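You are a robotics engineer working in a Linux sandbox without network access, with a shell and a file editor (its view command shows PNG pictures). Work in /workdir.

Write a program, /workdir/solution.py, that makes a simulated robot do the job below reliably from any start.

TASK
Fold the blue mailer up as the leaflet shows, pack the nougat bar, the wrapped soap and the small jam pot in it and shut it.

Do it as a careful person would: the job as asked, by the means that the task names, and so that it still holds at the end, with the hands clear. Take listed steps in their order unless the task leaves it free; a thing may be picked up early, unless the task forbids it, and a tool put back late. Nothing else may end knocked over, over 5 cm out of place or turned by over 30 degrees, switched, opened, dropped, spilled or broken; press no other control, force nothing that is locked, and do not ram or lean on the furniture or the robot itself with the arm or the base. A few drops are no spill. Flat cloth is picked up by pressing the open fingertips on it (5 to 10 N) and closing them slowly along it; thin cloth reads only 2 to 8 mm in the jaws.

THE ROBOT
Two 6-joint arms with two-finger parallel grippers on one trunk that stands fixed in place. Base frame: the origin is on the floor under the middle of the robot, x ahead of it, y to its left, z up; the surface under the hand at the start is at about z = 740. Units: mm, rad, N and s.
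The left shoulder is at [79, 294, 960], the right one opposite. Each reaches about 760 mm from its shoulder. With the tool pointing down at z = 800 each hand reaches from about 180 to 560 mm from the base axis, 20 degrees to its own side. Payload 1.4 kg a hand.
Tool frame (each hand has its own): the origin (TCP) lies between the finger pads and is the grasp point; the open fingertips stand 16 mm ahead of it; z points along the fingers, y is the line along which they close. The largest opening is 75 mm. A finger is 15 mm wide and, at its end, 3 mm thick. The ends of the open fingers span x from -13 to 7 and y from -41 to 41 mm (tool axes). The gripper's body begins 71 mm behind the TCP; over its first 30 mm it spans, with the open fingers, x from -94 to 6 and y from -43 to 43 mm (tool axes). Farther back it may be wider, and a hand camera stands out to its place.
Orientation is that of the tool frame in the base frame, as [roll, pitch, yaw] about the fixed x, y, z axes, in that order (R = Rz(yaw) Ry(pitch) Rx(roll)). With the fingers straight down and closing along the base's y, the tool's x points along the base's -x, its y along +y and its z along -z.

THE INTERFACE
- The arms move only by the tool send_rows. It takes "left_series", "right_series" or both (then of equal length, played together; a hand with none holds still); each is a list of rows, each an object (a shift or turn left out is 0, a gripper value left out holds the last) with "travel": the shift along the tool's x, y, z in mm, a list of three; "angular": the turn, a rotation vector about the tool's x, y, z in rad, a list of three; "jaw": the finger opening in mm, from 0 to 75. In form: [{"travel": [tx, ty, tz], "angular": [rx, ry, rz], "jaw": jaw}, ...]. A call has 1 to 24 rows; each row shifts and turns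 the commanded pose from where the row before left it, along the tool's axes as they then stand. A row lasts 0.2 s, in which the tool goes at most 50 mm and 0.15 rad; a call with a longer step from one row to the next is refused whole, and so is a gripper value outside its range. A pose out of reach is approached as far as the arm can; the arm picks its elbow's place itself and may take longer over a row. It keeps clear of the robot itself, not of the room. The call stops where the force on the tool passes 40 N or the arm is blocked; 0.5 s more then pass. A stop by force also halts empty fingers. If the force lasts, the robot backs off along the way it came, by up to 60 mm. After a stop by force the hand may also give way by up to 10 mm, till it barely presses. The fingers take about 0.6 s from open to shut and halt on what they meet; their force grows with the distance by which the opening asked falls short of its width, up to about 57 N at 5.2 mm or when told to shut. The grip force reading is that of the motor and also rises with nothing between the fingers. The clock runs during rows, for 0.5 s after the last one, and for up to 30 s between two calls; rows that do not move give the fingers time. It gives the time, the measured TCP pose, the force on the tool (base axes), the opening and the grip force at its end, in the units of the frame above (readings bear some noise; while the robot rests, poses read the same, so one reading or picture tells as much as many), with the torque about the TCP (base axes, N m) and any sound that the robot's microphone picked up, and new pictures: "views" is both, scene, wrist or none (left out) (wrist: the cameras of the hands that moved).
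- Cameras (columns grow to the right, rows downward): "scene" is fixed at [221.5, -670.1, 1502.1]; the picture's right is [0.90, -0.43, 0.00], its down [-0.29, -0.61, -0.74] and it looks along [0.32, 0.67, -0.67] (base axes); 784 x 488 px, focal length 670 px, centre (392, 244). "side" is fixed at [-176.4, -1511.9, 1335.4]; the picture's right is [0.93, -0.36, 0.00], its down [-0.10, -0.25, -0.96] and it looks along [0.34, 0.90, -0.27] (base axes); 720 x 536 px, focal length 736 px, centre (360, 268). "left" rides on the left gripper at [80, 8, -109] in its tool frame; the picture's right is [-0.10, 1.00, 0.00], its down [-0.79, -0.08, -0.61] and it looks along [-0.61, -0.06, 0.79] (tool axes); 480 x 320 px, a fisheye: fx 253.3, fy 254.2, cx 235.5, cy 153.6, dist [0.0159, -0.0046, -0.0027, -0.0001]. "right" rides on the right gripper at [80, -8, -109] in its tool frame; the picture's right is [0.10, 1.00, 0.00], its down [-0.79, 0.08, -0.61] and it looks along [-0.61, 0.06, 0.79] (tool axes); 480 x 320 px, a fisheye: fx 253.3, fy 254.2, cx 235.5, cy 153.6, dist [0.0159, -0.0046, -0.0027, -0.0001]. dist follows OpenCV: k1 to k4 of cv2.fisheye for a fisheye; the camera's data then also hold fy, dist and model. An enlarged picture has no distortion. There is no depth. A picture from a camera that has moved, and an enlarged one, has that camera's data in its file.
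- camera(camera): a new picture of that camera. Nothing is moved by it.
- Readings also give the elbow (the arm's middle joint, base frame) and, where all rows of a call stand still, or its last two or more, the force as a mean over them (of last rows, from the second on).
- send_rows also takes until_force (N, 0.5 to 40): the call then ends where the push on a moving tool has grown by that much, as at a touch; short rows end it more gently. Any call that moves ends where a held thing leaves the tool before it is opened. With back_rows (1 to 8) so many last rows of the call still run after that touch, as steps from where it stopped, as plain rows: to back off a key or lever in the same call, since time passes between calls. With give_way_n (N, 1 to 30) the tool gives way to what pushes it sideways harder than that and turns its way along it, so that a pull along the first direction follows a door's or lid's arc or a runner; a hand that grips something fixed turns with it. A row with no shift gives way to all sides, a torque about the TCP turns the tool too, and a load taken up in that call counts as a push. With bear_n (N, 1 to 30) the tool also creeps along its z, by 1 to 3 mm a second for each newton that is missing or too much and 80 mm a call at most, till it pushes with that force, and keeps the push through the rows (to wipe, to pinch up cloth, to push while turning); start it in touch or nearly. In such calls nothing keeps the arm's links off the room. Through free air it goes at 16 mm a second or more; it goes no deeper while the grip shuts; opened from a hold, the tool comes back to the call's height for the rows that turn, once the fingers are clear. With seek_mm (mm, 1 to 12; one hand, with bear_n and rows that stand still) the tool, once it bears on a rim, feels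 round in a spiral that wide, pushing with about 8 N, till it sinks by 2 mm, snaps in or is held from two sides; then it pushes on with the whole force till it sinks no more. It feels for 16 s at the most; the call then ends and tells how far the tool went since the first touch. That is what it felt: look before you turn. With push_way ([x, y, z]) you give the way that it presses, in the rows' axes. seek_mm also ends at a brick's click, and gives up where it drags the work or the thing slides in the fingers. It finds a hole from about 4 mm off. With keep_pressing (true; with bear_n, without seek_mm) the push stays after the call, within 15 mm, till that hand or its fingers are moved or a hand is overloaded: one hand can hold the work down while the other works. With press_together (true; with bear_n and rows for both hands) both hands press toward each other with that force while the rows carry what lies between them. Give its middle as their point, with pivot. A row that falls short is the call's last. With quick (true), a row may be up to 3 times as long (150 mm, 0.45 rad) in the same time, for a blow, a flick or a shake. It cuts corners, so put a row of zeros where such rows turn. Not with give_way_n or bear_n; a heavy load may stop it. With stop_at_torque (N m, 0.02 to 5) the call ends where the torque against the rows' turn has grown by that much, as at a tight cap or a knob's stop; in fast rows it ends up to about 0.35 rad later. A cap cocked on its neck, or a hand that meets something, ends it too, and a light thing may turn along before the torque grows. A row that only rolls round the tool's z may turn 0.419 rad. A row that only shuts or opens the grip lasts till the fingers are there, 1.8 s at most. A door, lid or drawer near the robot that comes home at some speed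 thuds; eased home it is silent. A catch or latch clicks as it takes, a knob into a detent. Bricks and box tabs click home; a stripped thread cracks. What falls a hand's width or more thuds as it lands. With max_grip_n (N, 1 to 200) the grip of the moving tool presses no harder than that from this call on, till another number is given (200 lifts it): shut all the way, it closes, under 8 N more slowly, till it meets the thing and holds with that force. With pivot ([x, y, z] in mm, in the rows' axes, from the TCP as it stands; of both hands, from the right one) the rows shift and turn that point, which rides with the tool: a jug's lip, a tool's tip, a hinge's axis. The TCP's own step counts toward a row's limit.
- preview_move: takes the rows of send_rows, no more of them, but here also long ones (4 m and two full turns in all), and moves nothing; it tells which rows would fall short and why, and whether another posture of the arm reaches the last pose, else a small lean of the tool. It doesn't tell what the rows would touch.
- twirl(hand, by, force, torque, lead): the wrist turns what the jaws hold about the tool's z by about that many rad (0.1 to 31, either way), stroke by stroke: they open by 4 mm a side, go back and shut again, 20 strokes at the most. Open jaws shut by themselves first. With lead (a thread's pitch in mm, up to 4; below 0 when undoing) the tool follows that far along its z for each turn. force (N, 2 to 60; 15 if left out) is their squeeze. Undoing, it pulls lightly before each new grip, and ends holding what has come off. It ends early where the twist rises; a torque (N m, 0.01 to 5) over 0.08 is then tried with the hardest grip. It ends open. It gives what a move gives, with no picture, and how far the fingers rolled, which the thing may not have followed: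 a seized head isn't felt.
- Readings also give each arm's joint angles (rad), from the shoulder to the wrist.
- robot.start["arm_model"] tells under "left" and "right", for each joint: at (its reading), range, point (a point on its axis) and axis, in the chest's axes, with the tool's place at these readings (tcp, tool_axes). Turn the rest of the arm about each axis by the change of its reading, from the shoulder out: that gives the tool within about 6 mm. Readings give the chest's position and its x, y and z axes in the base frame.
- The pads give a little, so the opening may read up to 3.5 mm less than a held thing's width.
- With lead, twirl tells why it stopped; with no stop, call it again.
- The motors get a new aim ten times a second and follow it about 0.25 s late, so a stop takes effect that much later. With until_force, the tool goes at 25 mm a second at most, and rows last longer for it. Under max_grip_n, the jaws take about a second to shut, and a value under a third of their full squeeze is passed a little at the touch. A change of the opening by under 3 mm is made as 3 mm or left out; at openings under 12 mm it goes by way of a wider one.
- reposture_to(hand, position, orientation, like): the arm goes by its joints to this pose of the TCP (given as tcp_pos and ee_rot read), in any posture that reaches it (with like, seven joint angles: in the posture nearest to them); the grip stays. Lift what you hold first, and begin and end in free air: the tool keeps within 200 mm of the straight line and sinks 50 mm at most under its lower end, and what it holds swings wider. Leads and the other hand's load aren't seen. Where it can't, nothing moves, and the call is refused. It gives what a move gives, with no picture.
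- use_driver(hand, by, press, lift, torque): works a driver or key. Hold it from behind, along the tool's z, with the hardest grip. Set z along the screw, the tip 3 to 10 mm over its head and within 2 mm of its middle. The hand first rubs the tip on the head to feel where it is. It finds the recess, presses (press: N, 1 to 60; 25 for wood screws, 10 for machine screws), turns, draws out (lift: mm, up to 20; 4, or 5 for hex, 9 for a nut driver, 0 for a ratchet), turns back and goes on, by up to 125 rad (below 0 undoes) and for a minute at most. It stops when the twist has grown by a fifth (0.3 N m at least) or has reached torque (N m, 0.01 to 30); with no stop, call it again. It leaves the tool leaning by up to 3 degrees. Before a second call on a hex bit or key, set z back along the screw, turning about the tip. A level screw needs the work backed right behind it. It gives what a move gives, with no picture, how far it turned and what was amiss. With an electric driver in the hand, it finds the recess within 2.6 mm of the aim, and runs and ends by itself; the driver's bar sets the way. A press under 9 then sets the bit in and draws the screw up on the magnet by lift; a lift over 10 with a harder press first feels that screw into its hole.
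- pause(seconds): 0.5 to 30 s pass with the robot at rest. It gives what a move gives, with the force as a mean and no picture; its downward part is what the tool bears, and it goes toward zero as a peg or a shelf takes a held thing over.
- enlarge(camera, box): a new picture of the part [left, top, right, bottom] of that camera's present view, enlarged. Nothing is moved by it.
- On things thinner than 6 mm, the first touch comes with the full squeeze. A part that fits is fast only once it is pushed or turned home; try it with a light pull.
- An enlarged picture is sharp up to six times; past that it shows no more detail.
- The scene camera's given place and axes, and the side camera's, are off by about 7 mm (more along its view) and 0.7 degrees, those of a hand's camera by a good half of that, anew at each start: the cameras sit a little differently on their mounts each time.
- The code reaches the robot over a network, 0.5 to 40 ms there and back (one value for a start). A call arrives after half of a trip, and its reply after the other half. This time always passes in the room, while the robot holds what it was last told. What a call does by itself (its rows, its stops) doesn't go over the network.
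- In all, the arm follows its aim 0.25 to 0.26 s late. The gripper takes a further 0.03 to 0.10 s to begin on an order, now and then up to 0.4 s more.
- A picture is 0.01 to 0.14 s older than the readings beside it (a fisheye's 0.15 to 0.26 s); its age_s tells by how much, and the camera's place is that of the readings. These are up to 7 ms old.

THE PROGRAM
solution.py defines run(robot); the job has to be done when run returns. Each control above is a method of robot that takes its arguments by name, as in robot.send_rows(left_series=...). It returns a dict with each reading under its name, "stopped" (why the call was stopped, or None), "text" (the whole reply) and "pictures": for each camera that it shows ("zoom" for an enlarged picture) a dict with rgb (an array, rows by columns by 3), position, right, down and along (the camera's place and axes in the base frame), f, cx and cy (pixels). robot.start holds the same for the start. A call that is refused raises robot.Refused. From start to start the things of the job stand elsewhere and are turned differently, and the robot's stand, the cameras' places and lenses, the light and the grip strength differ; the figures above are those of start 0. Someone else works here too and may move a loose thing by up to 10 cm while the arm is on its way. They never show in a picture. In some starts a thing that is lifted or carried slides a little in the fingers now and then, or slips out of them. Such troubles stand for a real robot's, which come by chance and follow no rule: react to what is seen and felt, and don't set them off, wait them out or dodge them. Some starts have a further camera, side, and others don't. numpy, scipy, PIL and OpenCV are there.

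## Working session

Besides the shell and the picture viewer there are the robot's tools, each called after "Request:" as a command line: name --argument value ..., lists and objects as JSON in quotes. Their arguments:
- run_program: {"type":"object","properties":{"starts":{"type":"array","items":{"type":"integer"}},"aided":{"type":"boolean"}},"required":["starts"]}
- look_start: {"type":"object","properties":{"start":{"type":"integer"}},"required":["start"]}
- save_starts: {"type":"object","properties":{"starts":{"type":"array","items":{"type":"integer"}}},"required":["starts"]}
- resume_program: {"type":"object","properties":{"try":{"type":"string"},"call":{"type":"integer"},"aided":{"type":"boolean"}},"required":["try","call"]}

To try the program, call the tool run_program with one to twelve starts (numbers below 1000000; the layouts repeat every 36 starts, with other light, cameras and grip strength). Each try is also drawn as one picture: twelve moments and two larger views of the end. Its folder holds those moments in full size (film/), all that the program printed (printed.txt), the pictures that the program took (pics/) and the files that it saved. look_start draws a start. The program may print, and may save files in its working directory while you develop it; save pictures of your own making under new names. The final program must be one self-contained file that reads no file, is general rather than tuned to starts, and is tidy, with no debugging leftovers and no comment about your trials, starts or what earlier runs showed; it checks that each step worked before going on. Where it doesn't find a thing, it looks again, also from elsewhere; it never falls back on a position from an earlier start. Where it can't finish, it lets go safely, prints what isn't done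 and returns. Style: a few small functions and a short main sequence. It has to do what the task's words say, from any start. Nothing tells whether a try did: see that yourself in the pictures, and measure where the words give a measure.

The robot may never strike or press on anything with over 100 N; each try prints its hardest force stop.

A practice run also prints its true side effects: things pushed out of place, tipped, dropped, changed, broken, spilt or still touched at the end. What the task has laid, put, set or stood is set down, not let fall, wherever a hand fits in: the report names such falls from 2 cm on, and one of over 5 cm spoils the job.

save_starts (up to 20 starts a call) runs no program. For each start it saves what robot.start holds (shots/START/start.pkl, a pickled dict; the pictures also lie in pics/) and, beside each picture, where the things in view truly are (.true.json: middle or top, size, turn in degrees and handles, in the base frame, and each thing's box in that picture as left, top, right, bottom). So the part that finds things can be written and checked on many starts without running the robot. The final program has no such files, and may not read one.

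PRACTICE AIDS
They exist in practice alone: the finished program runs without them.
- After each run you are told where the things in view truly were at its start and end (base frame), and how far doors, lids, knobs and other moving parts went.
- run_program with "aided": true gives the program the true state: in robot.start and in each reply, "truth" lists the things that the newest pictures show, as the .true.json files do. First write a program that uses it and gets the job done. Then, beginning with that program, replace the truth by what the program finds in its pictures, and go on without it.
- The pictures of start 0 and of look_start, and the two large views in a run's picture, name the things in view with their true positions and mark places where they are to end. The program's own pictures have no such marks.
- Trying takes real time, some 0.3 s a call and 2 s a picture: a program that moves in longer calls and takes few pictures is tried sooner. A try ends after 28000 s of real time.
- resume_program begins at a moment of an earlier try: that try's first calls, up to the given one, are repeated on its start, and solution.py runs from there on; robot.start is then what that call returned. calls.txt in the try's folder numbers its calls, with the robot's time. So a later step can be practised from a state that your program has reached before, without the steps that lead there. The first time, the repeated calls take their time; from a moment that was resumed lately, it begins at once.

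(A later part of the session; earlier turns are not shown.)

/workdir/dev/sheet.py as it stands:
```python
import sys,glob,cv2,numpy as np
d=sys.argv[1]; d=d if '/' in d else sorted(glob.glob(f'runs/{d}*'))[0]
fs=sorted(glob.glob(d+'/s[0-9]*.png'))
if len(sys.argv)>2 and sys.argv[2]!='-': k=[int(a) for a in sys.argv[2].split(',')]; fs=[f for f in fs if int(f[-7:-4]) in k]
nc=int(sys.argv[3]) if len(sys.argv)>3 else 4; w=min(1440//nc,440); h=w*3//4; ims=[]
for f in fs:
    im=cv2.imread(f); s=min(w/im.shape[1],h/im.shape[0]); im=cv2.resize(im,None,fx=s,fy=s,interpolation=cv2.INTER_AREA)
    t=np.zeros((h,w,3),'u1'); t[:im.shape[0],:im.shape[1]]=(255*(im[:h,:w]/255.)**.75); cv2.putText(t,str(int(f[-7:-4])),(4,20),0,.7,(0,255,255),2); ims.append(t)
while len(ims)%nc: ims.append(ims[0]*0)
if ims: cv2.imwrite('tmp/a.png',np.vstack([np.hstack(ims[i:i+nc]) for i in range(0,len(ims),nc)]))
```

```bash
cd /workdir; cat src/d_*.py
```

```text
# ---------------------------------------------------------------- front and back walls

PINCH_V = -25
FINGER = np.array([(x, s * y, z) for z, y, xs in ((16, 3, (5, -8)), (5, 4.5, (6, -17)), (-5, 6, (6.5, -25)),
                                                  (-15, 7.5, (7, -34)), (-25, 9, (8, -45)), (-37, 13, (9, -60)))
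                   for x in xs for s in (1, -1)], float)


def up(height):
    return shift(z=height)


def sweep(start, end, step):
    return np.linspace(start, end, int(abs(end - start) / step) + 2)[1:]


def shut(bot, hand, **how):
    """Closes the fingers where they are and gives the opening."""
    grip = bot.aim(hand)
    bot.move(hand, up(1) @ grip, up(.5) @ grip, grip, jaw=0, **how)
    return bot.opening(hand)


def pry_pose(tilt, opening=72, back=0):
    """One fingertip on the base just inside the front crease, the other beyond the front wall's edge."""
    return tool_at(rot(V, tilt) @ facing(-Z, -V), (-47 - back, PINCH_V, CARD / 2), fingertip(-1, opening))


def handier_place(bot, least_x):
    """A pose near the blank's own where its front wall is easier to reach, away from the goods and the leaflet."""
    def ease(box):
        return bot.arms[RIGHT].ease([box @ pry_pose(tilt) for tilt in (-14, 34)], least_elbow=.95)

    old, best = apply(bot.box, EDGE_PLACE), (ease(bot.box), None)
    changes = [(x, y, turn) for x in range(-60, 41, 20) for y in range(0, -181, -30) for turn in range(0, -41, -10)]
    if best[0] > .03:
        return None
    for x, y, turn in sorted(changes, key=lambda change: norm(vec(*change) * (1, .7, 4))):
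        moved = shift(x, y) @ bot.box @ pose(rot(Z, turn))
        new = apply(moved, EDGE_PLACE)
        left_edge = np.where(abs(new[:, :1] - old[:, 0]) < 25, old[:, 1], -70).max(1)
        if (best[0] < .13 and new[:, 0].max() < max(old[:, 0].max() + 10, 600) and moved[0, 3] > least_x
                and (new[:, 1] < left_edge + 3).all()):
            best = max(best, (ease(moved), moved), key=lambda pair: pair[0])
    return best[1]


def slide_blank(bot, place):
    """Slides the blank there under both fingertips; pressed on a side flap, it turns with them."""
    arm, change = bot.arms[RIGHT], place @ inv(bot.box)
    spots = [apply(bot.box, (0, v, CARD / 2)) for v in (-190, -125, -40, 30)]
    start = max((tool_at(leaning(arm.bearing(spot), lean), spot) for spot in spots for lean in (5, 20)),
                key=lambda start: min(.15, arm.ease([start, change @ start])))
    way = (inv(place) @ (change @ start - start))[:3, 3]
    bot.go(RIGHT, up(60) @ start, up(5) @ start, jaw=56)
    bot.go(RIGHT, start, step=2, push=-9 * Z)
    bot.box = place
    bot.go(RIGHT, change @ start, step=8, turn=3, push=4.5 * way / norm(way) - 9 * Z)
    bot.go(RIGHT, up(50) @ change @ start, step=12)


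def refind_blank(bot):
    """Looks for the blank from high above its last known place."""
    arm, above = bot.arms[RIGHT], bot.box[:3, 3] + 160 * Z
    bot.go(RIGHT, max((tool_at(leaning(arm.bearing(above), lean), above) for lean in (10, 25, 40)),
                      key=lambda goal: min(.15, arm.ease([goal]))), jaw=72)
    found = find_blank([bot.photograph(RIGHT)], heading(bot.box[:, 0]) + np.arange(-48, 49, 3))
    bot.box = bot.box if found is None else found
    bot.look(RIGHT, {'front': 8})


def hover_at_front(bot, least_x):
    """Comes over the front wall and looks until the blank is found right under the hand and in easy reach."""
    for _ in range(6):
        place, before = handier_place(bot, least_x), bot.box
        if place is not None:
            slide_blank(bot, place)
        else:
            bot.move(RIGHT, up(45) @ pry_pose(-2), jaw=72)
            if bot.look(RIGHT, {'front': 8}) and norm(twist(inv(before) @ bot.box)) < 20:
                return
        refind_blank(bot)
    raise Stuck('the front wall could not be reached')


def pry_front(bot, press):
    """Holds the base down with one finger while the other catches the front wall's edge and tips it up."""
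    bot.move(RIGHT, up(4) @ pry_pose(-2), jaw=72)
    bot.move(RIGHT, pry_pose(-2), step=2, push=-8 * Z)
    bot.move(RIGHT, *[pry_pose(-2)] * 3, push=-press * Z)
    bot.move(RIGHT, *[pry_pose(-2, back=-k) for k in (.2, .4, .6)], jaw=0, max_grip_n=10, push=-press * Z)
    width = bot.opening(RIGHT)
    bot.move(RIGHT, *[pry_pose(tilt, width, 36 - width / 2) for tilt in sweep(0, 32, 4)], push=(2 - press) * Z)
    bot.go(RIGHT, jaw=75, push=(2 - press) * Z, max_grip_n=200)
    bot.folds['front'] = bot.folds.get('front', 0) * .6 + 12


def front_grip(angle, height, v=PINCH_V, skew=0):
    """The fingers on both faces of the front wall, with their tips so high above its crease."""
    return panel('front', front=angle) @ tool_at(rot(Z, skew) @ facing(U, -V), (-56.5 - height, v, 0))


def pinch_front(bot):
    """Gets one finger under the half-raised front wall and lifts it upright between both."""
    lean, rest = 14, bot.folds['front']

    def edge(angle):
        return apply(panel('front', front=angle), (-117.7, PINCH_V, -CARD / 2))

    depth = (edge(rest)[2] - .75) / cos(lean)

    def width(angle):
        return depth * cos(lean + angle) / sin(lean + angle) + CARD

    def fork(angle, extra=0):
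        return tool_at(rot(V, -lean) @ facing(-Z, -V), edge(angle), fingertip(1, width(angle) + extra) - depth * Z)

    bot.move(RIGHT, shift(-7, 0, 30) @ fork(rest, 8), shift(-7, 0, 1) @ fork(rest, 8), jaw=min(75, width(rest) + 8))
    bot.move(RIGHT, fork(rest, 4), step=4)
    bot.move(RIGHT, *map(fork, np.linspace(rest, rest + 3, 5)), jaw=0, max_grip_n=12, push=-5 * Z)
    bot.move(RIGHT, *map(fork, sweep(rest + 3, rest + 13, 3)), push=-5 * Z)
    bot.move(RIGHT, *map(fork, sweep(rest + 13, 90 - lean, 6)), jaw=0, max_grip_n=200, push=-6 * Z)
    bot.move(RIGHT, front_grip(88, 63 - depth), push=-4 * Z)
    bot.folds['front'] = 87
    if 1.5 < bot.opening(RIGHT) < 4.5 and bot.look(RIGHT, {'front': 2}):
        u, v, _ = apply(inv(bot.box @ panel('front', **bot.folds)) @ bot.measured(RIGHT), TIP)
        return -56.5 - u, v
    bot.go(RIGHT, jaw=50)
    bot.folds['front'] = rest


def take_front_wall(bot):
    """Ends with the front wall upright in the right hand; gives the grip's height and place along it."""
    press, least_x = 25, bot.box[0, 3] - 75
    for _ in range(12):
        try:
            hover_at_front(bot, least_x)
            if bot.folds['front'] < 17:
                pry_front(bot, press)
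            elif grip := pinch_front(bot):
                return grip
        except Blocked:
            press = max(19, press - 2)
            bot.go(RIGHT, jaw=75, max_grip_n=200)
            bot.go(RIGHT, up(25) @ bot.arms[RIGHT].goal)
    raise Stuck('the front wall could not be raised')


def crease_walls(bot, grip):
    """Hangs the blank from its front wall; the left hand takes a back ear and overbends both walls."""
    hinge = pose(rot(Z, 20) @ rot(U, 35), (300, -80, 980)) @ shift(56.5)
    bot.move(RIGHT, up(60) @ front_grip(85, *grip), up(220) @ front_grip(62, *grip),
             inv(bot.box) @ hinge @ front_grip(62, *grip), step=25, turn=6)
    hanging = 28
    bot.box = hinge @ about(-56.5 * U, V, 62 - hanging)

    def ear_grip(v=100):
        return tool_at(facing(-V, -U), (88, v, 0))

    bot.move(LEFT, ear_grip(200), jaw=70)
    bot.move(LEFT, ear_grip(), step=25)
    if not 1.3 < shut(bot, LEFT) < 4.5:
        raise Stuck('the back ear was not caught')

    def bent(front, back=0, v=100):
        return about(-56.5 * U, V, hanging - front) @ panel('back', back=back) @ ear_grip(v)

    bot.move(LEFT, *map(bent, sweep(hanging, 148, 7)))
    bot.move(LEFT, *map(bent, sweep(148, 15, 7)))
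    bot.move(LEFT, *[bent(15, angle) for angle in sweep(0, 160, 7)])
    bot.robot.pause(seconds=4)
    bot.move(LEFT, *[bent(15, angle) for angle in sweep(160, 80, 7)], bent(28, 70))
    bot.go(LEFT, jaw=60)
    bot.move(LEFT, bent(28, 70, 190))
    bot.park(LEFT)


def lay_down(bot, grip, place):
    """Sets the blank down there and holds it by the upright front wall, clear of the left ears."""
    bot.box = place
    bot.move(RIGHT, up(150) @ front_grip(62, *grip), up(40) @ front_grip(70, *grip), up(2) @ front_grip(88, *grip),
             step=20)
    bot.move(RIGHT, front_grip(75, *grip), front_grip(62, *grip), jaw=36)
    bot.move(RIGHT, front_grip(62, 100, -55, 25))
    bot.folds = {'front': 57, 'back': 66}
    if not bot.look(RIGHT, {'front': 8, 'back': 8, 'lid': 4}, slack=10):
        raise Stuck('the blank was not found after laying it down')
    angle = bot.folds['front']
    bot.move(RIGHT, *[front_grip(angle + 2, height, -55, 25) for height in (80, 50, 33)], jaw=30, step=20)
    bot.move(RIGHT, *[front_grip(angle + more, 33, -55, 25) for more in (4, 6, 8, 10)], jaw=0)
    if not 1.3 < bot.opening(RIGHT) < 4.5:
        raise Stuck('the front wall was not caught again')
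    bot.move(RIGHT, front_grip(90, 33, -55, 25), push=-4 * Z)
    bot.box, bot.folds['front'] = place, 90
    bot.move(RIGHT, front_grip(90, 33, -55, 25), step=15, push=-10 * Z)


# ---------------------------------------------------------------- ears

def rod(side, azimuth, pitch):
    """The tool's axes with the shut fingers reaching in from that side, turned by azimuth toward the lid."""
    return facing(vec(sin(azimuth) * cos(pitch), -side * cos(azimuth) * cos(pitch), -sin(pitch)),
                  vec(-cos(azimuth), -side * sin(azimuth), 0))


def front_ear_path(side):
    """The shut fingers sweep the front ear round until it nearly lies on the front wall."""
    axes = facing(vec(.18, -.84 if side > 0 else .36, -1), side * V)
    wall, path = panel('front', front=90), []
    finger = (FINGER - TIP) @ axes.T @ wall[:3, :3]
    finger = finger[finger[:, 0] > -22]
    for angle in (-25, 0, 20, 40, 60, 80, 100, 120, 135, 150, 160, 168, 174):
        normal = vec(0, -side * sin(angle), cos(angle))
        touch = vec(-91.5, side * (89.9 + 38 * cos(angle)), 38 * sin(angle)) - normal * CARD / 2
        path.append(tool_at(axes, apply(wall, touch - finger[(finger @ normal).argmax()] * (0, 1, 1))))
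    return path


def back_ear_path(side, wall):
    way = ((0, -22, 172), (0, -16, 124), (.05, 2, 127), (.2, 20, 122), (.5, 34, 106), (.75, 37, 86), (.9, 29, 64),
           (1, 18, 55), (1, 10, 52), (1, 5, 52))
    return [tool_at(rod(side, 25 + 21 * part, 32 + 8 * part), apply(panel('back', back=wall), (80.5, side * v, off)))
            for part, off, v in way]


def fold_ears(bot, hand):
    """Overbends both ears of the hand's side so that they stay turned in."""
    side = SIDE[hand]
    front, back = front_ear_path(side), back_ear_path(side, bot.folds['back'])
    walls = {'back': 4, 'lid': 3}
    bot.move(hand, shift(0, side * 40, 90) @ front[0], jaw=0)
    bot.look(hand, walls)
    bot.move(hand, shift(0, side * 10, 30) @ front[0], front[0])
    bot.move(hand, *front[1:-3], step=15)
    bot.move(hand, *front[-3:], shift(-2) @ front[-1], push=-4.5 * U)
    bot.move(hand, front[-5], front[-7], shift(0, side * 20, 70) @ front[-7])
    bot.folds[hand + ' front ear'] = 87
    bot.move(hand, shift(-30, side * 40, 90) @ back[0])
    bot.look(hand, {**walls, hand + ' front ear': 5})
    back = back_ear_path(side, bot.folds['back'] - 2 * (side > 0))
    bot.move(hand, *back[:2])
    bot.move(hand, *back[2:], step=15)
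    bot.move(hand, back[-3], shift(-10, side * 10, 70) @ back[-3])
    bot.folds[hand + ' back ear'] = 87


def stroke_back_wall(bot):
    """A stroke along the top of the left back ear pulls the back wall up; it springs back only a little."""
    start, *stroke = [tool_at(rod(1, 20, 12), (u, 73, z)) for u, z in ((38, 63), (30, 61), (20, 57), (12, 53))]
    bot.move(LEFT, shift(0, 10, 43) @ start, up(33) @ start)
    bot.move(LEFT, start, step=12, push=-6 * Z)
    bot.move(LEFT, *stroke, step=6, push=-8 * Z)
    bot.move(LEFT, up(15) @ stroke[-1], up(45) @ stroke[-1], shift(-20, 80, 75) @ stroke[-1])
    bot.folds['back'] = 76


def astride_axes(side, tilt, lean):
    return rot(U, -side * tilt) @ rot(V, -lean) @ facing(-Z, -U)


def at_ears(side, u, v, height):
    return tool_at(astride_axes(side, 0, 38), (u, side * v, height))


def right_walls(bot):
    """Takes the right ears and turns the back and front walls upright, against the hold of the left double wall."""
    def grip(wall, angle):
        way, u = (1, 20) if wall == 'back' else (-1, -11)
        return about(way * 56.5 * U, way * V, 90 - angle) @ at_ears(-1, u, 89.9, 26)

    presses, hover = {wall: [12, 15, 19, 19, 22, 22] for wall in ('back', 'front')}, shift(-45, -15, 60) @ grip('back', 88)
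    while all(presses.values()):
        bot.move(RIGHT, hover, jaw=30)
        bot.look(RIGHT, {'front': 8, 'back': 8, 'lid': 3, 'right back ear': 4}, slack=3)
        wall = min(presses, key=bot.folds.get)
        angle = bot.folds[wall]
        if angle > 85:
            bot.move(RIGHT, shift(0, -75, 10) @ hover)
            return
        bot.move(RIGHT, shift(-15, 0, 45) @ grip(wall, angle), grip(wall, angle), step=20)
        shut(bot, RIGHT)
        bot.go(LEFT, jaw=0, max_grip_n=12)
        bot.move(RIGHT, *[grip(wall, 88)] * 3, turn=2.5, push=-presses[wall].pop(0) * Z)
        bot.go(LEFT, jaw=0, max_grip_n=200)
        bot.folds[wall] = 87
        bot.move(RIGHT, grip(wall, 88), grip(wall, 88), shift(-15, 0, 45) @ grip(wall, 88), jaw=30)
    raise Stuck('the walls would not stay upright')


# ---------------------------------------------------------------- side walls

def astride(side, height, opening=9):
    """One finger on each face of the side wall."""
    return tool_at(astride_axes(side, 0, 30), (-8, side * (94.5 - opening / 2), height))


def caliper(side, fold, low=32):
    """One fingertip backs the upright outer wall, the other holds the inner wall at that fold."""
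    along = np.interp(fold, (90, 150), (45, 51))
    inner = (vec(93.3 - 6.8 * sin(fold / 2), 61 + 6.8 * cos(fold / 2)) + along * vec(-sin(fold), cos(fold))
             + CARD / 2 * vec(cos(fold), sin(fold)))
    span = vec(94.6, low) - inner
    v, z = inner + span / 2
    return tool_at(astride_axes(side, -heading(span), 30), (-8, side * v, z)), norm(span)


def raise_side(bot, hand, lift):
    """The other hand lifts this side of the box and lowers its flap onto the fingers, which push it up and over."""
    side, holder = SIDE[hand], OTHER[hand]
    (over, width), hold = caliper(side, 70), bot.aim(holder)

    def finger(v, z, opening=0):
        return tool_at(over[:3, :3], (-8, side * v, z), fingertip(-side, opening))

    pokes = [(7, 190, 100)] + [(u, v, 24) for u in (20, -8) for v in (125, 85, 85, 125)]
    bot.move(hand, *[at_ears(side, *poke) for poke in pokes], jaw=0)
    bot.move(hand, finger(255, 135))
    bot.move(holder, lift @ hold, step=15)
    bot.move(hand, finger(260, 55), finger(185, 57))
    bot.move(holder, *[blend(hold, lift @ hold, part) for part in (.7, .45, .25, .12, .05)])
    bot.move(holder, hold, hold, hold, push=-8 * Z)
    bot.folds.update({hand + ' outer': 28, hand + ' top': 5, hand + ' inner': 5})
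    bot.move(hand, finger(152, 88), finger(120, 98, width / 2), finger(95, 106, width), jaw=(0, width / 2, width), step=20)
    bot.move(hand, finger(72, 105, width), finger(56, 94, width), over, step=15)
    rolls, widths = zip(*[caliper(side, fold, np.interp(fold, (90, 150), (32, 13))) for fold in (90, 105, 120, 135, 148)])
    bot.move(hand, *rolls, jaw=widths)
    bot.folds.update({f'{hand} {name}': 90 for name in ('front ear', 'back ear', 'outer', 'top', 'inner')})


def squeeze_side(bot, hand):
    """Squeezes the rolled inner wall flat on the ears, which clamps them."""
    side, widths = SIDE[hand], (38, 32, 25, 18, 11)
    bot.move(hand, *[astride(side, 9 + k, width - 2) for k, width in enumerate(widths)], jaw=widths, max_grip_n=200)
    bot.move(hand, *[astride(side, height) for height in (13.5, 14, 14.5)], jaw=0)
    if not 6.5 < bot.opening(hand) < 11:
        raise Stuck(f'the {hand} wall did not roll over')


def press_tabs(bot, hand):
    """Leans the hand till its palm lies on the double wall and sinks with a light grip till both tabs have clicked."""
    def palm(height, u=36):
        return tool_at(astride_axes(side, 0, 47), (u, side * 90, height))

    def creep(height, **how):
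        if bot.clicks < 2:
            bot.move(hand, *[up(height * k / 4) @ bot.aim(hand) for k in range(1, 5)], **how)

    def sink(step, lowest, most, **how):
        while bot.clicks < 2 and apply(bot.aim(hand), TIP)[2] > lowest and bot.reply[hand + '_contact_force'][2] < most:
            creep(-step, **how)

    side = SIDE[hand]
    if bot.clicks >= 2:
        return
    bot.move(hand, astride(side, 16), astride(side, 20), palm(30, 0), palm(30, 42), palm(26), jaw=13, step=10, turn=4)
    for grip in 9, 12, 6, 9:
        if bot.clicks < 2:
            bot.move(hand, palm(14), jaw=12, step=4, max_grip_n=200)
            sink(2.5, 3, 14)
            creep(2, jaw=0, max_grip_n=grip)
            sink(1.5, -9, 27, jaw=0, max_grip_n=grip)
            bot.move(hand, palm(14), palm(20), palm(26), jaw=14, max_grip_n=200)
    if not bot.clicks:
        raise Stuck(f'the tabs of the {hand} wall did not click')
    bot.move(hand, astride(side, 26), jaw=18, turn=5)


def hold_side(bot, hand):
    side = SIDE[hand]
    bot.move(hand, *[astride(side, height) for height in (80, 78, 50, 26)], jaw=26)
    bot.move(hand, *[astride(side, height) for height in (25, 24.5, 24)], jaw=0)
    if not 6.5 < bot.opening(hand) < 11:
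        raise Stuck(f'the {hand} wall was not caught')


def release_side(bot, hand, away):
    grip = bot.aim(hand)
    bot.move(hand, up(1) @ grip, up(2) @ grip, up(3) @ grip, shift(-10, 0, 70) @ grip, shift(*away) @ grip, jaw=28)


def release_front(bot):
    grip = bot.aim(RIGHT)
    bot.go(RIGHT, jaw=40)
    bot.move(RIGHT, grip @ up(-50), shift(0, -60, 40) @ grip @ up(-50))


def carry(bot, hand, place, height=6):
    """The hand that holds the box takes it there."""
    grip = bot.aim(hand)
    bot.move(hand, up(height) @ grip, inv(bot.box) @ place @ up(height) @ grip, step=25, turn=5)
    bot.box = place
    bot.move(hand, grip, push=-6 * Z)


def fold_tray(bot):
    """Steps 2 to 5 of the leaflet. The left wall clamps the ears until the right one is locked."""
    x = 395 + np.clip(bot.box[0, 3] - 450, 0, 15)
    grip = take_front_wall(bot)
    crease_walls(bot, grip)
    lay_down(bot, grip, on_table(x, -280, -12))
    fold_ears(bot, LEFT)
    bot.move(LEFT, shift(0, 130, 30) @ bot.aim(LEFT))
    carry(bot, RIGHT, on_table(x - 10, -175, -25), 4)
    stroke_back_wall(bot)
    raise_side(bot, LEFT, about(-150 * V, U, 15))
    squeeze_side(bot, LEFT)
    release_front(bot)
    carry(bot, LEFT, on_table(x + 5, -175, -10))
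    fold_ears(bot, RIGHT)
    right_walls(bot)
    left_clicks, bot.clicks = bot.clicks, 0
    raise_side(bot, RIGHT, up(25) @ about(93.3 * V, -U, 14))
    squeeze_side(bot, RIGHT)
    press_tabs(bot, RIGHT)
    shut(bot, RIGHT, push=-8 * Z)
    bot.clicks = left_clicks
    press_tabs(bot, LEFT)
    release_side(bot, LEFT, (-20, 120, 130))
    carry(bot, RIGHT, on_table(x, -185, -40))
    release_side(bot, RIGHT, (10, -40, 150))
    bot.park(RIGHT)
```

```bash
cd /workdir; cat src/e_*.py src/f_*.py src/g_*.py; cat dev/hooks.py dev/mk.sh dev/lg.sh
```

```text
# ---------------------------------------------------------------- the goods

Good = namedtuple('Good', 'name length width height tint depth grip_height grip_force slot')
GOODS = (Good('nougat bar', 85, 30, 17, vec(-.10, -.30), 17, 7, 5.5, 0),
         Good('soap', 58, 40, 20, vec(-.31, -.04), 20, 11.5, 14, 44),
         Good('jam pot', 45, 45, 30, vec(-.06, .22), 6, 15, 14, -46))
WOOD = vec(.25, .44)
HANDY_SPOT = vec(400, 45, TABLE)


def footprint(good):
    if good.length == good.width:
        return np.array([rot(Z, angle) @ U for angle in range(0, 360, 15)]) * good.width / 2
    return np.array([(x * good.length / 2, y * good.width / 2, 0) for x, y in ((1, 1), (-1, 1), (-1, -1), (1, -1))])


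def match_good(sight, good, middle, reach, cell, yaws):
    """The score and pose of the best match near middle: the good's tint within its outline, bare wood around."""
    picture, camera = sight
    half, count = int(70 / cell), int(reach / cell)
    colours, seen = plan_view(picture, camera, middle[:2] - cell * (half + count), (2 * (half + count) + 1,) * 2, cell,
                              good.height)
    tint = -np.diff(np.log(colours + 6))
    wood = seen & (norm(tint - WOOD, axis=-1) < .2)
    if wood.mean() < .1:
        return 0, None
    tint -= np.median(tint[wood], 0)
    share = tint @ good.tint / (good.tint @ good.tint)
    alike = np.float32(seen * np.clip(share, 0, 1) * (norm(tint - share[..., None] * good.tint, axis=-1) < .14))
    bare = np.float32(seen & (norm(tint, axis=-1) < .1))
    eye, matches = camera[:3, 3] - (*middle[:2], TABLE + good.height), []
    for yaw in yaws if good.length > good.width else yaws[:1]:
        top = footprint(good) @ rot(Z, yaw).T
        outline = np.r_[top, top + (eye - top) * good.depth / (eye[2] + good.depth)][:, :2]
        shape = np.zeros((2 * half + 1,) * 2, 'f4')
        cv2.fillConvexPoly(shape, cv2.convexHull(np.int32((outline / cell + half) * 16)), 1, shift=4)
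        ring = cv2.dilate(shape, np.ones((int(8 / cell) * 2 + 1,) * 2, 'u1')) - shape
        scores = (cv2.matchTemplate(alike, shape / shape.sum() - ring / ring.sum(), cv2.TM_CCORR)
                  * (.4 + .6 * cv2.matchTemplate(bare, ring / ring.sum(), cv2.TM_CCORR)))
        _, score, _, place = cv2.minMaxLoc(scores)
        matches.append((score, *(middle[:2] + cell * (vec(*place) - count)), yaw))
    score, x, y, yaw = max(matches)
    return score, pose(rot(Z, yaw), (x, y, TABLE))


def find_good(sight, good, middles):
    """The score and pose of the good within some 60 mm of any of these places."""
    score, place = max((match_good(sight, good, middle, 60, 3, np.arange(0, 180, 10)) for middle in middles),
                       key=lambda match: match[0])
    if score > 0:
        score, place = match_good(sight, good, place[:3, 3], 14, 1, heading(place[:, 0]) + np.arange(-12, 12.1, 1.5))
    return score, place


def around(middle, along, across):
    return [middle + (x, y, 0) for x in along for y in across]


def survey_goods(bot, goods, turn):
    """Looks over the table from several places; gives the pose of each good that was found."""
    best = {good.name: (.35, None) for good in goods}
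    for x, y, azimuth, lean in (270, 200, -20, 0), (400, 200, -60, 5), (490, 90, -10, 15), (380, 20, -80, 10):
        bot.go(LEFT, tool_at(leaning(azimuth + turn, lean), (x, y, TABLE + 200)), jaw=75, max_grip_n=200)
        sight = bot.photograph(LEFT)
        for good in goods:
            match = find_good(sight, good, around(vec(200, -130, TABLE), range(0, 601, 100), range(0, 501, 100)))
            best[good.name] = max(best[good.name], match, key=lambda match: match[0])
        if min(score for score, _ in best.values()) > .55:
            break
    return {name: place for name, (_, place) in best.items() if place is not None}


def hand_is_clear(bot, goal, others):
    """Whether the open hand keeps off the tray and the other goods at that pose."""
    hull = apply(inv(bot.box) @ goal, [(x, y, z) for x, z in ((-100, -55), (10, -55), (55, -90), (100, -110))
                                       for y in (-45, 45)])
    tips = apply(goal, [(x, y, 10) for x in (-18, 12) for y in (-36, 36)])
    return (not np.all(abs(hull[:, :2]) < (70, 140), 1).any()
            and not any(np.all(abs(apply(inv(place), tips)[:, :2]) < (good.length / 2, good.width / 2), 1).any()
                        for good, place in others))


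def hover_over(goal):
    return up(45) @ goal @ up(-30)


def plan_grasp(bot, good, place, others):
    """A grasp from which the good can be set into its slot: the poses for taking and for leaving it."""
    arm, middle = bot.arms[LEFT], place[:3, 3]
    bearing = arm.bearing(middle)
    turns = (0, -30, 30, -60, 60, -90) if good.length == good.width else [(heading(place[:, 0]) - bearing + 90) % 180 - 90]
    for lean in 32, 27, 37, 22:
        u = 1.6 * (lean - 32)
        ahead = np.clip(8 - u, -(good.length - good.width) / 2, (good.length - good.width) / 2) - 3
        for turn in turns:
            take = pose(rot(Z, bearing + turn), middle) @ tool_at(leaning(0, lean), (-ahead, 0, good.grip_height))
            if arm.ease([hover_over(take), take]) > .1 and hand_is_clear(bot, take, others):
                return take, tool_at(leaning(0, lean), (u, good.slot, good.grip_height + CARD / 2 + .5))


def plan_drag(bot, good, place, others):
    """For a good that can't be packed as it lies: a grasp, if need be askew and by its near end, and its goal."""
    arm, middle, plans = bot.arms[LEFT], place[:3, 3], []
    bearing, homeward = arm.bearing(middle), arm.bearing(HANDY_SPOT)
    for axis, depth, width in (0, good.length, good.width), (1, good.width, good.length):
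        angle = (heading(place[:, axis]) - bearing + 90) % 180 - 90 if depth != width else 0
        bites = (25, 18, 13) if depth != width else (depth / 2 + 7,)
        for most, bite, lean in product((90, 45, 30, 20, 12), bites, (10, 25, 37, 42, 47, 51, 54)):
            turn, tip = np.clip(angle, -most, most), vec(bite - depth / 2, 0, .45 * good.height)
            roll = np.clip(1.5 * (angle - turn), -20, 20)
            start = tool_at(leaning(bearing + turn, lean, roll=roll), middle + rot(Z, bearing + angle) @ tip)
            end = tool_at(leaning(homeward, lean, roll=roll), HANDY_SPOT + rot(Z, homeward) @ tip)
            cost = abs(angle - turn) / 10 + (25 - bite) / 6 + abs(lean - 25) / 30 + max(0, lean - 47) / 5
            if width < 60 and (most == 90 or abs(angle) > most) and hand_is_clear(bot, start, others):
                plans.append((cost, start, end))
    return next((plan for _, *plan in sorted(plans, key=lambda plan: plan[0])
                 if arm.ease(plan[:1]) > .03 and arm.ease([hover_over(plan[0]), *plan]) > .03), None)


def see_again(bot, good, place):
    """The good's pose from a close look, or None if it is gone."""
    score, place = find_good(bot.photograph(LEFT), good, around(place[:3, 3], (0, -70, 70), (0, -70, 70)))
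    return place if score > .42 else None


def stayed(before, after):
    return abs(after[:2, 3] - before[:2, 3]).max() < 12 and abs(after[:, 0] @ before[:, 1]) < sin(10)


def drag(bot, good, start, end):
    """Takes hold of the good and slides it over the table."""
    bot.go(LEFT, up(20) @ start @ up(-15), start, jaw=75, step=10)
    bot.go(LEFT, *[up(k / 5) @ start for k in range(7)], jaw=0, max_grip_n=good.grip_force)
    if bot.opening(LEFT) > 12:
        bot.go(LEFT, up(2) @ end, step=15, turn=3)
    bot.go(LEFT, jaw=75)
    bot.go(LEFT, hover_over(bot.arms[LEFT].goal), step=15, max_grip_n=200)


def pack(bot, good, take, leave):
    """Takes the good, carries it low to the tray and sets it down in its slot; tells whether it got there."""
    def holding():
        return bot.opening(LEFT) > 12

    beside = shift(-30, 175 - good.slot) @ leave
    bot.go(LEFT, up(25) @ take @ up(-10), take, jaw=min(75, good.width + 22), step=15)
    bot.go(LEFT, *[up(k / 10) @ take for k in range(7)], jaw=0, max_grip_n=good.grip_force)
    for goal, step in (up(28) @ take @ up(-10), 10), (bot.box @ up(36) @ beside, 25), (bot.box @ up(80) @ beside, 25):
        bot.go(LEFT, goal, step=step, turn=6)
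        if not holding():
            return False
    bot.look(LEFT, {'lid': 2})
    bot.move(LEFT, shift(-8, 0, 80) @ leave, step=20)
    held = holding()
    bot.move(LEFT, up(8) @ leave, step=12)
    bot.move(LEFT, leave, leave, step=3)
    bot.move(LEFT, leave, leave, leave, up(10) @ leave, jaw=bot.opening(LEFT) + 7, step=5)
    bot.move(LEFT, up(60) @ leave, shift(-20, 0, 100) @ leave, up(120) @ beside, step=25)
    return held


def pack_goods(bot):
    """Packs the goods, those first that can be taken as they lie."""
    left, places = list(GOODS), {}
    for attempt in range(16):
        if any(good.name not in places for good in left):
            places.update(survey_goods(bot, [good for good in left if good.name not in places], attempt % 3 * 12))
        known = sorted(((good, places[good.name]) for good in left if good.name in places),
                       key=lambda pair: norm(pair[1][:3, 3] - bot.arms[LEFT].points[0]))
        if not known:
            continue

        def plan(planner, good, place):
            return planner(bot, good, place, [pair for pair in known if pair[0] is not good])

        planner, good, place, poses = next(((planner, *pair, poses) for planner in (plan_grasp, plan_drag) for pair in known
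                                            if (poses := plan(planner, *pair))), [None] * 4)
        if not poses:
            places.clear()
            continue
        bot.go(LEFT, hover_over(poses[0]), jaw=75, max_grip_n=200)
        del places[good.name]
        now = see_again(bot, good, place)
        if now is not None and not stayed(place, now):
            places[good.name] = now
        elif now is not None and planner is plan_drag:
            drag(bot, good, *(plan(planner, good, now) or poses))
        elif now is not None and pack(bot, good, *(plan(planner, good, now) or poses)):
            left = [other for other in left if other is not good]
        if not left:
            return
    raise Stuck('not packed: ' + ', '.join(good.name for good in left))


# ---------------------------------------------------------------- the lid

def wing_path(side):
    """One finger backs the lid while the other sweeps the wing round; gives poses and openings."""
    pitch, height = (15, 35) if side > 0 else (35, 45)
    lid, axes = panel('lid', back=90), rot(Z, -side * pitch) @ facing(-side * V, -U)
    way = ((-22, 150, 30), (-14, 114, 30), (20, 114, 44), (37, 104, 56), (40, 87, 58), (33, 68, 50), (21, 55, 36),
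           (10, 49, 20), (4, 48, 9))
    return ([lid @ tool_at(axes, (117.7 + height, side * v, off), fingertip(np.sign(axes[2, 1]), width))
             for off, v, width in way], [width for *_, width in way])


def leave_wing(bot, hand):
    path, widths = wing_path(SIDE[hand])
    bot.move(hand, *path[-2:3:-1], shift(0, SIDE[hand] * 45) @ path[4], shift(0, SIDE[hand] * 70, 70) @ path[4],
             jaw=widths[-2:3:-1] + [widths[4]] * 2)
    bot.folds[hand + ' wing'] = 97


def squeeze_wing(bot, hand):
    """Overbends the wing so that it stays turned in; ends with wing and lid between the fingers."""
    path, widths = wing_path(SIDE[hand])
    for _ in range(3):
        bot.move(hand, shift(-20, SIDE[hand] * 40, 50) @ path[0], jaw=widths[0], max_grip_n=200)
        bot.look(hand, {'lid': 2})
        bot.move(hand, path[0])
        bot.move(hand, *path[1:], jaw=widths[1:], step=15)
        if 4.3 < shut(bot, hand) < 9:
            bot.folds[hand + ' wing'] = 172
            return
        bot.move(hand, path[-1], path[-2], shift(0, SIDE[hand] * 110) @ path[-2], jaw=24, step=15)
    raise Stuck(f'the {hand} wing was not folded')


def on_tuck(lid, tuck, along, slant, width=None):
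    """The near fingertip on the tuck flap and, unless the width is given, the far one on the lid."""
    frames = panel_frames({'back': 90, 'lid': lid, 'tuck': tuck})
    touch = apply(inv(frames['lid']) @ frames['tuck'], (227.5 + along, -20, -CARD / 2))
    width = width or (touch[2] + CARD / 2) / cos(slant)
    return frames['lid'] @ tool_at(rot(V, slant) @ facing(-U, -V), touch, fingertip(1, width)), width


def on_lid(lid, along, slant, width):
    return panel('lid', back=90, lid=lid) @ tool_at(rot(V, slant) @ facing(-U, -V), (117.7 + along, -20, -CARD / 2),
                                                    fingertip(-1, width))


def fold_tuck(bot):
    """While the left hand holds the lid, the right pushes the tuck flap over and keeps it between its fingers."""
    start = on_tuck(0, -20, 40, -15, 46)[0]
    bot.move(RIGHT, shift(0, -110) @ start, start, jaw=46)
    for way, towards, force in ((((0, 43, -15), (20, 43, -15), (40, 43, -15)), 25, 7),
                                (((55, 43, -12), (70, 42, -10)), 60, 7), (((85, 39, -7), (100, 35, -3)), 90, 7)):
        bot.move(RIGHT, *[on_tuck(0, *stage, 46)[0] for stage in way], step=10,
                 push=-force * vec(cos(towards), 0, sin(towards)))
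    held, width = on_tuck(0, 118, 33, 0)
    bot.move(RIGHT, on_tuck(0, 110, 34, 0, 38)[0], held, jaw=(38, width), push=-5 * Z)


def lower_lid(bot):
    """Brings the lid down with the tuck flap bent in, lets the flap go inside the front wall and presses home."""
    for way, push in ((((12, 10, 34), (25, 24, 36), (40, 39, 36)), -5 * Z), (((52, 40, 36), (59, 40, 36), (65, 40, 36)), (1, 0, -5))):
        poses, widths = zip(*[on_tuck(lid, 120, along, slant) for lid, slant, along in way])
        bot.move(RIGHT, *poses, jaw=widths, step=10, push=push, max_grip_n=10)
    way = (68, 55, 52), (74, 66, 62), (82, 75, 70), (90, 85, 70)
    bot.move(RIGHT, *[on_lid(lid, 65, slant, width) for lid, slant, width in way], jaw=[w for *_, w in way], step=6,
             push=-7 * Z, max_grip_n=200)
    bot.move(RIGHT, up(90) @ on_lid(90, 65, 85, 70), step=15)
    bot.folds.update({'lid': 90, 'tuck': 90})


def shut_mailer(bot):
    """Steps 6 and 7 of the leaflet."""
    bot.park(LEFT)
    bot.move(RIGHT, shift(-20, -20) @ astride(-1, 130), jaw=26)
    bot.look(RIGHT, {'lid': 2})
    hold_side(bot, RIGHT)
    carry(bot, RIGHT, on_table(bot.box[0, 3], -80, 0))
    squeeze_wing(bot, LEFT)
    release_side(bot, RIGHT, (-10, -90, 100))
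    bot.go(LEFT, push=-8 * Z)
    squeeze_wing(bot, RIGHT)
    leave_wing(bot, RIGHT)
    fold_tuck(bot)
    leave_wing(bot, LEFT)
    lower_lid(bot)


# ---------------------------------------------------------------- the job

def let_go(bot):
    """Opens both hands where they are, draws them out along the fingers and parks them."""
    for hand, arm in bot.arms.items():
        with suppress(Blocked):
            bot.go(hand, arm.goal, up(1) @ arm.goal, up(2) @ arm.goal, up(40) @ arm.goal @ up(-40),
                   jaw=min(75, bot.opening(hand) + 28), max_grip_n=200)
    for hand, arm in bot.arms.items():
        with suppress(Blocked):
            bot.go(hand, shift(0, 30 * SIDE[hand], max(0, TABLE + 170 - arm.goal[2, 3])) @ arm.goal)
            bot.park(hand)


def run(robot):
    bot = Bot(robot)
    steps = [(calibrate, 'finding the mailer'), (fold_tray, 'folding it'), (pack_goods, 'packing the goods'),
             (shut_mailer, 'shutting the lid')]
    try:
        while steps:
            steps[0][0](bot)
            steps.pop(0)
        print('The mailer is folded, packed and shut.')
    except (Stuck, robot.Refused) as trouble:
        print(f'Stopped: {trouble}. Not done:', ', '.join(name for _, name in steps))
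    let_go(bot)

# ======================= dev hooks
import pickle,sys,traceback
np.set_printoptions(precision=1,suppress=True,linewidth=200)
LOG=open('log.txt','w'); DEV={'n':0,'k':0,'truth':{}}
def log(*a): print(*a,file=LOG,flush=True)
def _short(n): return ''.join(w[0] for w in n.split()[2:])
def truth(r):
    for t in r.get('truth',[]):
        DEV['truth'][t['name']]=t
        if t['name'] in('nougat bar','wrapped soap','small jam pot') and not DEV.get('packing'):
            o=DEV.setdefault('at',{}).setdefault(t['name'],t['centre'])
            if norm(np.subtract(o,t['centre']))>3: log('   MOVED',DEV['n'],t['name'],o,t['centre']); DEV['at'][t['name']]=t['centre']
    T=r.get('truth',[])
    return ' '.join(f"{_short(t['name'])}={t['now']:.{DEV.get('digits',0)}f}" for t in T if 'now' in t and abs(t['now'])>3.5 and (not 87.5<t['now']<92 or t['name'].endswith(DEV.get('always',('back wall','front wall')))))+' '+' '.join(f"[{t['centre'][0]:.0f},{t['centre'][1]:.0f},{t['centre'][2]-741:.0f}] y{(t['yaw']+270)%360-180:.0f} t{t['tilt']}" for t in T if t['name']=='blue mailer')
class Counter:
    def __init__(s,r): s.r=r; s.start=r.start; s.Refused=r.Refused
    def __getattr__(s,k):
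        def f(**kw):
            DEV['n']+=1; r=getattr(s.r,k)(**kw); DEV['last']=r
            if k=='send_rows':
                x=[l for l in r['text'].split('\n') if any(w in l for w in('heard','stopped','out of reach'))]
                if x: log('   TEXT',DEV['n'],' | '.join(x)[:150])
            return r
        return f
def _caller():
    f=sys._getframe(2)
    while f.f_code.co_name in("move","go","park","shut","sink","creep","<listcomp>"): f=f.f_back
    return f.f_code.co_name
_go=Bot.go
def go(s,h,*g,**k):
    try: _go(s,h,*g,**k)
    finally:
        Bi=inv(s.box); G=s.arms[h].goal; r=s.reply; I=lambda v:','.join(f'{x:.0f}' for x in v)
        log(DEV['n'],h[0],f"{r['clock']:.0f}",_caller(),'to',I(apply(Bi@G,TIP)),'e',I(Bi[:3,:3]@(apply(s.measured(h),TIP)-apply(G,TIP))),'F',I(Bi[:3,:3]@r[h+'_contact_force']),'w',r[h+'_grip_width'],f"g{r[h+'_gripper_force']:.0f}",'|',(_things() if DEV.get('packing') and _caller() in('pack','drag','pack_goods') else truth(r)))
Bot.go=go
_photo=Bot.photograph
def photograph(s,h): DEV['pic']=_photo(s,h); return DEV['pic']
Bot.photograph=photograph
def overlay(pic,view,folds,k=2):
    im=cv2.resize(pic['rgb'][...,::-1],None,fx=k,fy=k,interpolation=cv2.INTER_CUBIC); im=np.uint8(255*(im/255)**.75)
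    P,seen=visible_edges(pic,view,folds)
    for u,v in project(pic,view,on_panels(folds,EDGE_PANEL[seen],P[seen]))*k: cv2.circle(im,(int(u),int(v)),1,(0,255,0),-1)
    return im
_fit=fit_mailer
def fit_mailer(*a,**k):
    r=_fit(*a,**k); DEV.setdefault('fits',[]).append(r[0]); return r
_look=Bot.look
def look(s,h,loose={},*a,**k):
    box,folds=s.box,dict(s.folds); DEV['fits']=[]; ok=_look(s,h,loose,*a,**k); pic,cam=DEV['pic']; DEV['k']+=1; T=DEV['last'].get('truth',[])
    cv2.imwrite(f"s{DEV['k']:03d}.png",overlay(pic,inv(s.box)@cam,s.folds)); pickle.dump((pic,cam,box,folds,loose,a,k,T),open(f"look{DEV['k']:03d}.pkl",'wb'))
    tr={t['name'][12:].replace(' wall','').replace('lid wing','wing').replace(' flap',''):t['now'] for t in T if 'now' in t}
    log('  LOOK',DEV['k'],h[0],_caller(),f"n={max(DEV['fits'])}/{visible_edges(pic,inv(s.box)@cam,s.folds)[1].sum()}",'d',twist(inv(box)@s.box).round(0),f'box {s.box[0,3]:.0f},{s.box[1,3]:.0f},{heading(s.box[:,0]):.1f}',' '.join(f"{_short('a b '+n)}={s.folds.get(n,0):.1f}({tr.get(n,'?')})" for n in loose),'|',truth(DEV['last']).split('[')[-1] if T else '')
    return ok
Bot.look=look
_solve=solve_flaws
def solve_flaws(b,sights): r=_solve(b,sights); log('  cal',len(sights),round(r,1)); return r
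def save(b,name,**extra):
    pickle.dump(({h:a.__dict__ for h,a in b.arms.items()},{k:v for k,v in b.__dict__.items() if k not in('robot','reply','arms')},DEV['n'],extra),open(name+'.pkl','wb')); log('SAVED',name,'at call',DEV['n'])
def load(robot,path):
    A,rest,DEV['n'],extra=pickle.load(open('/workdir/runs/'+path+'.pkl','rb')); b=Bot.__new__(Bot); b.__dict__.update(rest); b.robot=Counter(robot); b.reply=robot.start; b.arms={}; b.extra=extra
    for h,d in A.items(): b.arms[h]=Arm.__new__(Arm); b.arms[h].adrift=False; b.arms[h].__dict__.update(d)
    return b
def snap(b,cam='side',half=170,at=(0,0,60)):
    cams=DEV.setdefault('cams',{})
    if cam not in cams:
        try: cams[cam]=b.robot.camera(camera=cam)['pictures'][cam]
        except Exception: DEV['n']-=1; return snap(b,'scene',half,at)
    c=cams[cam]; P=apply(b.box,at); u,v=project(c,camera_pose(c),P); k=half*c['f']/norm(P-c['position']); H,W=c['rgb'].shape[:2]
    r=b.robot.enlarge(camera=cam,box=[max(0,int(u-k*W/H)),max(0,int(v-k)),min(W,int(u+k*W/H)),min(H,int(v+k))])
    DEV['k']+=1; cv2.imwrite(f"s{DEV['k']:03d}.png",r['pictures']['zoom']['rgb'][...,::-1]); log('   SNAP',DEV['k'],truth(r))
def _stage(name):
    f=globals()[name]
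    def g(b,*a,**k):
        if name.startswith(('pack','drag','shut','fold_tuck','lower')): DEV['packing']=1
        save(b,'_'.join([name]+[x for x in a if isinstance(x,str)]).replace(' ','_')+(a[0].name[:4] if a and isinstance(a[0],Good) else ''),args=[tuple(x) if isinstance(x,Good) else x for x in a])
        try: return f(b,*a,**k)
        except Exception as e:
            if not getattr(e,'seen',0): e.seen=1; log('FAIL',repr(e) if isinstance(e,Stuck) else traceback.format_exc())
            raise
    globals()[name]=g
for _n in('take_front_wall','crease_walls','lay_down','fold_ears','stroke_back_wall','right_walls','drag','raise_side','press_tabs','pack_goods','pack','shut_mailer','fold_tuck','lower_lid'):
    if _n in globals(): _stage(_n)
def _things(): return ' '.join(f"{t['name'].split()[-1]}[{t['centre'][0]:.0f},{t['centre'][1]:.0f},{t['centre'][2]-740:.0f}]y{t.get('yaw',0):.0f}t{t.get('tilt',0)}" for t in DEV['last'].get('truth',[]) if t['name'] in('nougat bar','wrapped soap','small jam pot'))
_fg=find_good
def find_good(sight,good,middles):
    r=_fg(sight,good,middles); log('  GOOD',good.name,f'{r[0]:.2f}',None if r[1] is None else (r[1][:2,3].round(0),round(heading(r[1][:,0]))),'|',_things()); return r
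_let_go=let_go
def let_go(b):
    log('END',_things()); snap(b,'scene',190); snap(b); _let_go(b)
_run=run
def whole(robot):
    try: _run(Counter(robot))
    except Exception: log('CRASH',traceback.format_exc())
cd /workdir; cat src/[a-g]_*.py dev/hooks.py - > solution.py
# usage: lg.sh [grep-regex] [ids|-] [ncols] [run]
cd /workdir; d=$(ls -dt runs/${4:-*}* | head -1); echo $d; tr -s ' ' < $d/log.txt | sed -E 's/\[ /[/g; s/\. / /g; s/-0([, ])/0\1/g' | grep -E "${1:-.}" | cut -c1-200; [ "${2:--}" != 0 ] && python3 dev/sheet.py $d ${2:--} ${3:-4}
```

```bash
cd /workdir; cat runs/079_start115/log.txt | cut -c1-160 | head -80; tail -25 solution.py; ls runs/079_start115
```

```text
cal 2 0.2
5 l 5 calibrate to -295,603,209 e -1,1,-2 F -3,-2,-2 w 75.1 g0 |  
6 r 6 survey_blank to -3,49,155 e -0,-0,-1 F -6,-3,-2 w 75.1 g0 |  
cal 3 0.7
9 r 10 survey_blank to 16,18,106 e -1,1,0 F 4,2,-0 w 75.1 g0 |  
cal 4 1.2
12 r 13 survey_blank to -43,31,117 e -1,-0,-1 F 4,1,-1 w 75.1 g0 |  
cal 5 1.4
15 r 17 survey_blank to -33,55,79 e -0,-1,-0 F -4,-3,1 w 75.1 g0 |  
cal 6 1.7
18 r 21 survey_blank to -27,14,116 e 1,-0,-0 F -3,1,-0 w 75.1 g0 |  
cal 7 1.9
21 r 24 survey_blank to 4,84,95 e -1,0,-0 F -6,-4,-1 w 75.1 g0 |  
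cal 8 2.0
24 r 28 survey_blank to 17,56,64 e 1,-0,0 F -8,-4,0 w 75.1 g0 |  
cal 9 2.0
27 r 30 measure_tips to -31,-40,50 e 0,0,1 F 6,2,-2 w 75.1 g0 |  
30 r 32 measure_tips to -12,-27,42 e -0,-0,1 F -6,-1,1 w 75.1 g0 |  
33 r 34 measure_tips to -42,-17,46 e -2,1,-2 F 2,-0,-1 w 75.1 g0 |  
36 r 37 calibrate to -151,-181,209 e -2,-2,-2 F 1,-0,-1 w 75.1 g0 |  
37 l 40 survey_blank to -39,107,157 e -3,3,-2 F -2,1,-0 w 75.1 g0 |  
cal 10 4.6
40 l 45 survey_blank to -40,65,108 e 1,-0,1 F -7,7,0 w 75.1 g0 |  
cal 11 8.1
43 l 48 survey_blank to -30,100,117 e -1,1,-0 F 5,-4,0 w 75.1 g0 |  
cal 12 9.0
46 l 52 survey_blank to -3,100,79 e 1,1,2 F 6,-5,0 w 75.1 g0 |  
cal 13 12.1
49 l 55 survey_blank to -37,77,116 e 0,1,-0 F 7,-7,-1 w 75.1 g0 |  
cal 14 13.5
52 l 59 survey_blank to 5,112,98 e 1,1,1 F 8,-4,-0 w 75.1 g0 |  
cal 15 14.2
55 l 63 survey_blank to -7,82,68 e 1,0,1 F 5,-4,-0 w 75.1 g0 |  
cal 16 15.0
58 l 65 measure_tips to -56,87,50 e 1,-1,2 F 7,-5,-1 w 75.1 g0 |  
61 l 67 measure_tips to -44,76,42 e 1,-1,0 F -8,7,1 w 75.1 g0 |  
64 l 69 measure_tips to -75,72,46 e 2,-3,4 F -0,0,-0 w 75.1 g0 |  
67 l 74 calibrate to -282,609,209 e -0,1,-1 F -3,-1,-2 w 75.1 g0 |  
        try: return f(b,*a,**k)
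        except Exception as e:
            if not getattr(e,'seen',0): e.seen=1; log('FAIL',repr(e) if isinstance(e,Stuck) else traceback.format_exc())
            raise
    globals()[name]=g
for _n in('take_front_wall','crease_walls','lay_down','fold_ears','stroke_back_wall','right_walls','drag','raise_side','press_tabs','pack_goods','pack','shut_mailer','fold_tuck','lower_lid'):
    if _n in globals(): _stage(_n)
def _things(): return ' '.join(f"{t['name'].split()[-1]}[{t['centre'][0]:.0f},{t['centre'][1]:.0f},{t['centre'][2]-740:.0f}]y{t.get('yaw',0):.0f}t{t.get('tilt',0)}" for t in DEV['last'].get('truth',[]) if t['name'] in('nougat bar','wrapped soap','small jam pot'))
_fg=find_good
def find_good(sight,good,middles):
    r=_fg(sight,good,middles); log('  GOOD',good.name,f'{r[0]:.2f}',None if r[1] is None else (r[1][:2,3].round(0),round(heading(r[1][:,0]))),'|',_things()); return r
_let_go=let_go
def let_go(b):
    log('END',_things()); snap(b,'scene',190); snap(b); _let_go(b)
_run=run
def whole(robot):
    try: _run(Counter(robot))
    except Exception: log('CRASH',traceback.format_exc())
def run(robot):
    global solve_flaws
    bot=Bot(Counter(robot)); S=[]
    def solve_flaws(b,sights):
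        r=_solve(b,sights); log('cal',len(sights),round(r,1)); S[:]=sights; S2.append(b.reply['left_joint angles']); return 0
    S2=[]
    calibrate(bot); pickle.dump((S,S2,bot.box,bot.arms),open('sights.pkl','wb')) if 0 else pickle.dump((S,S2,bot.box,{h:a.__dict__ for h,a in bot.arms.items()}),open('sights.pkl','wb'))
calls.txt
film
film.png
log.txt
pics
printed.txt
sights.pkl
solution.py
```

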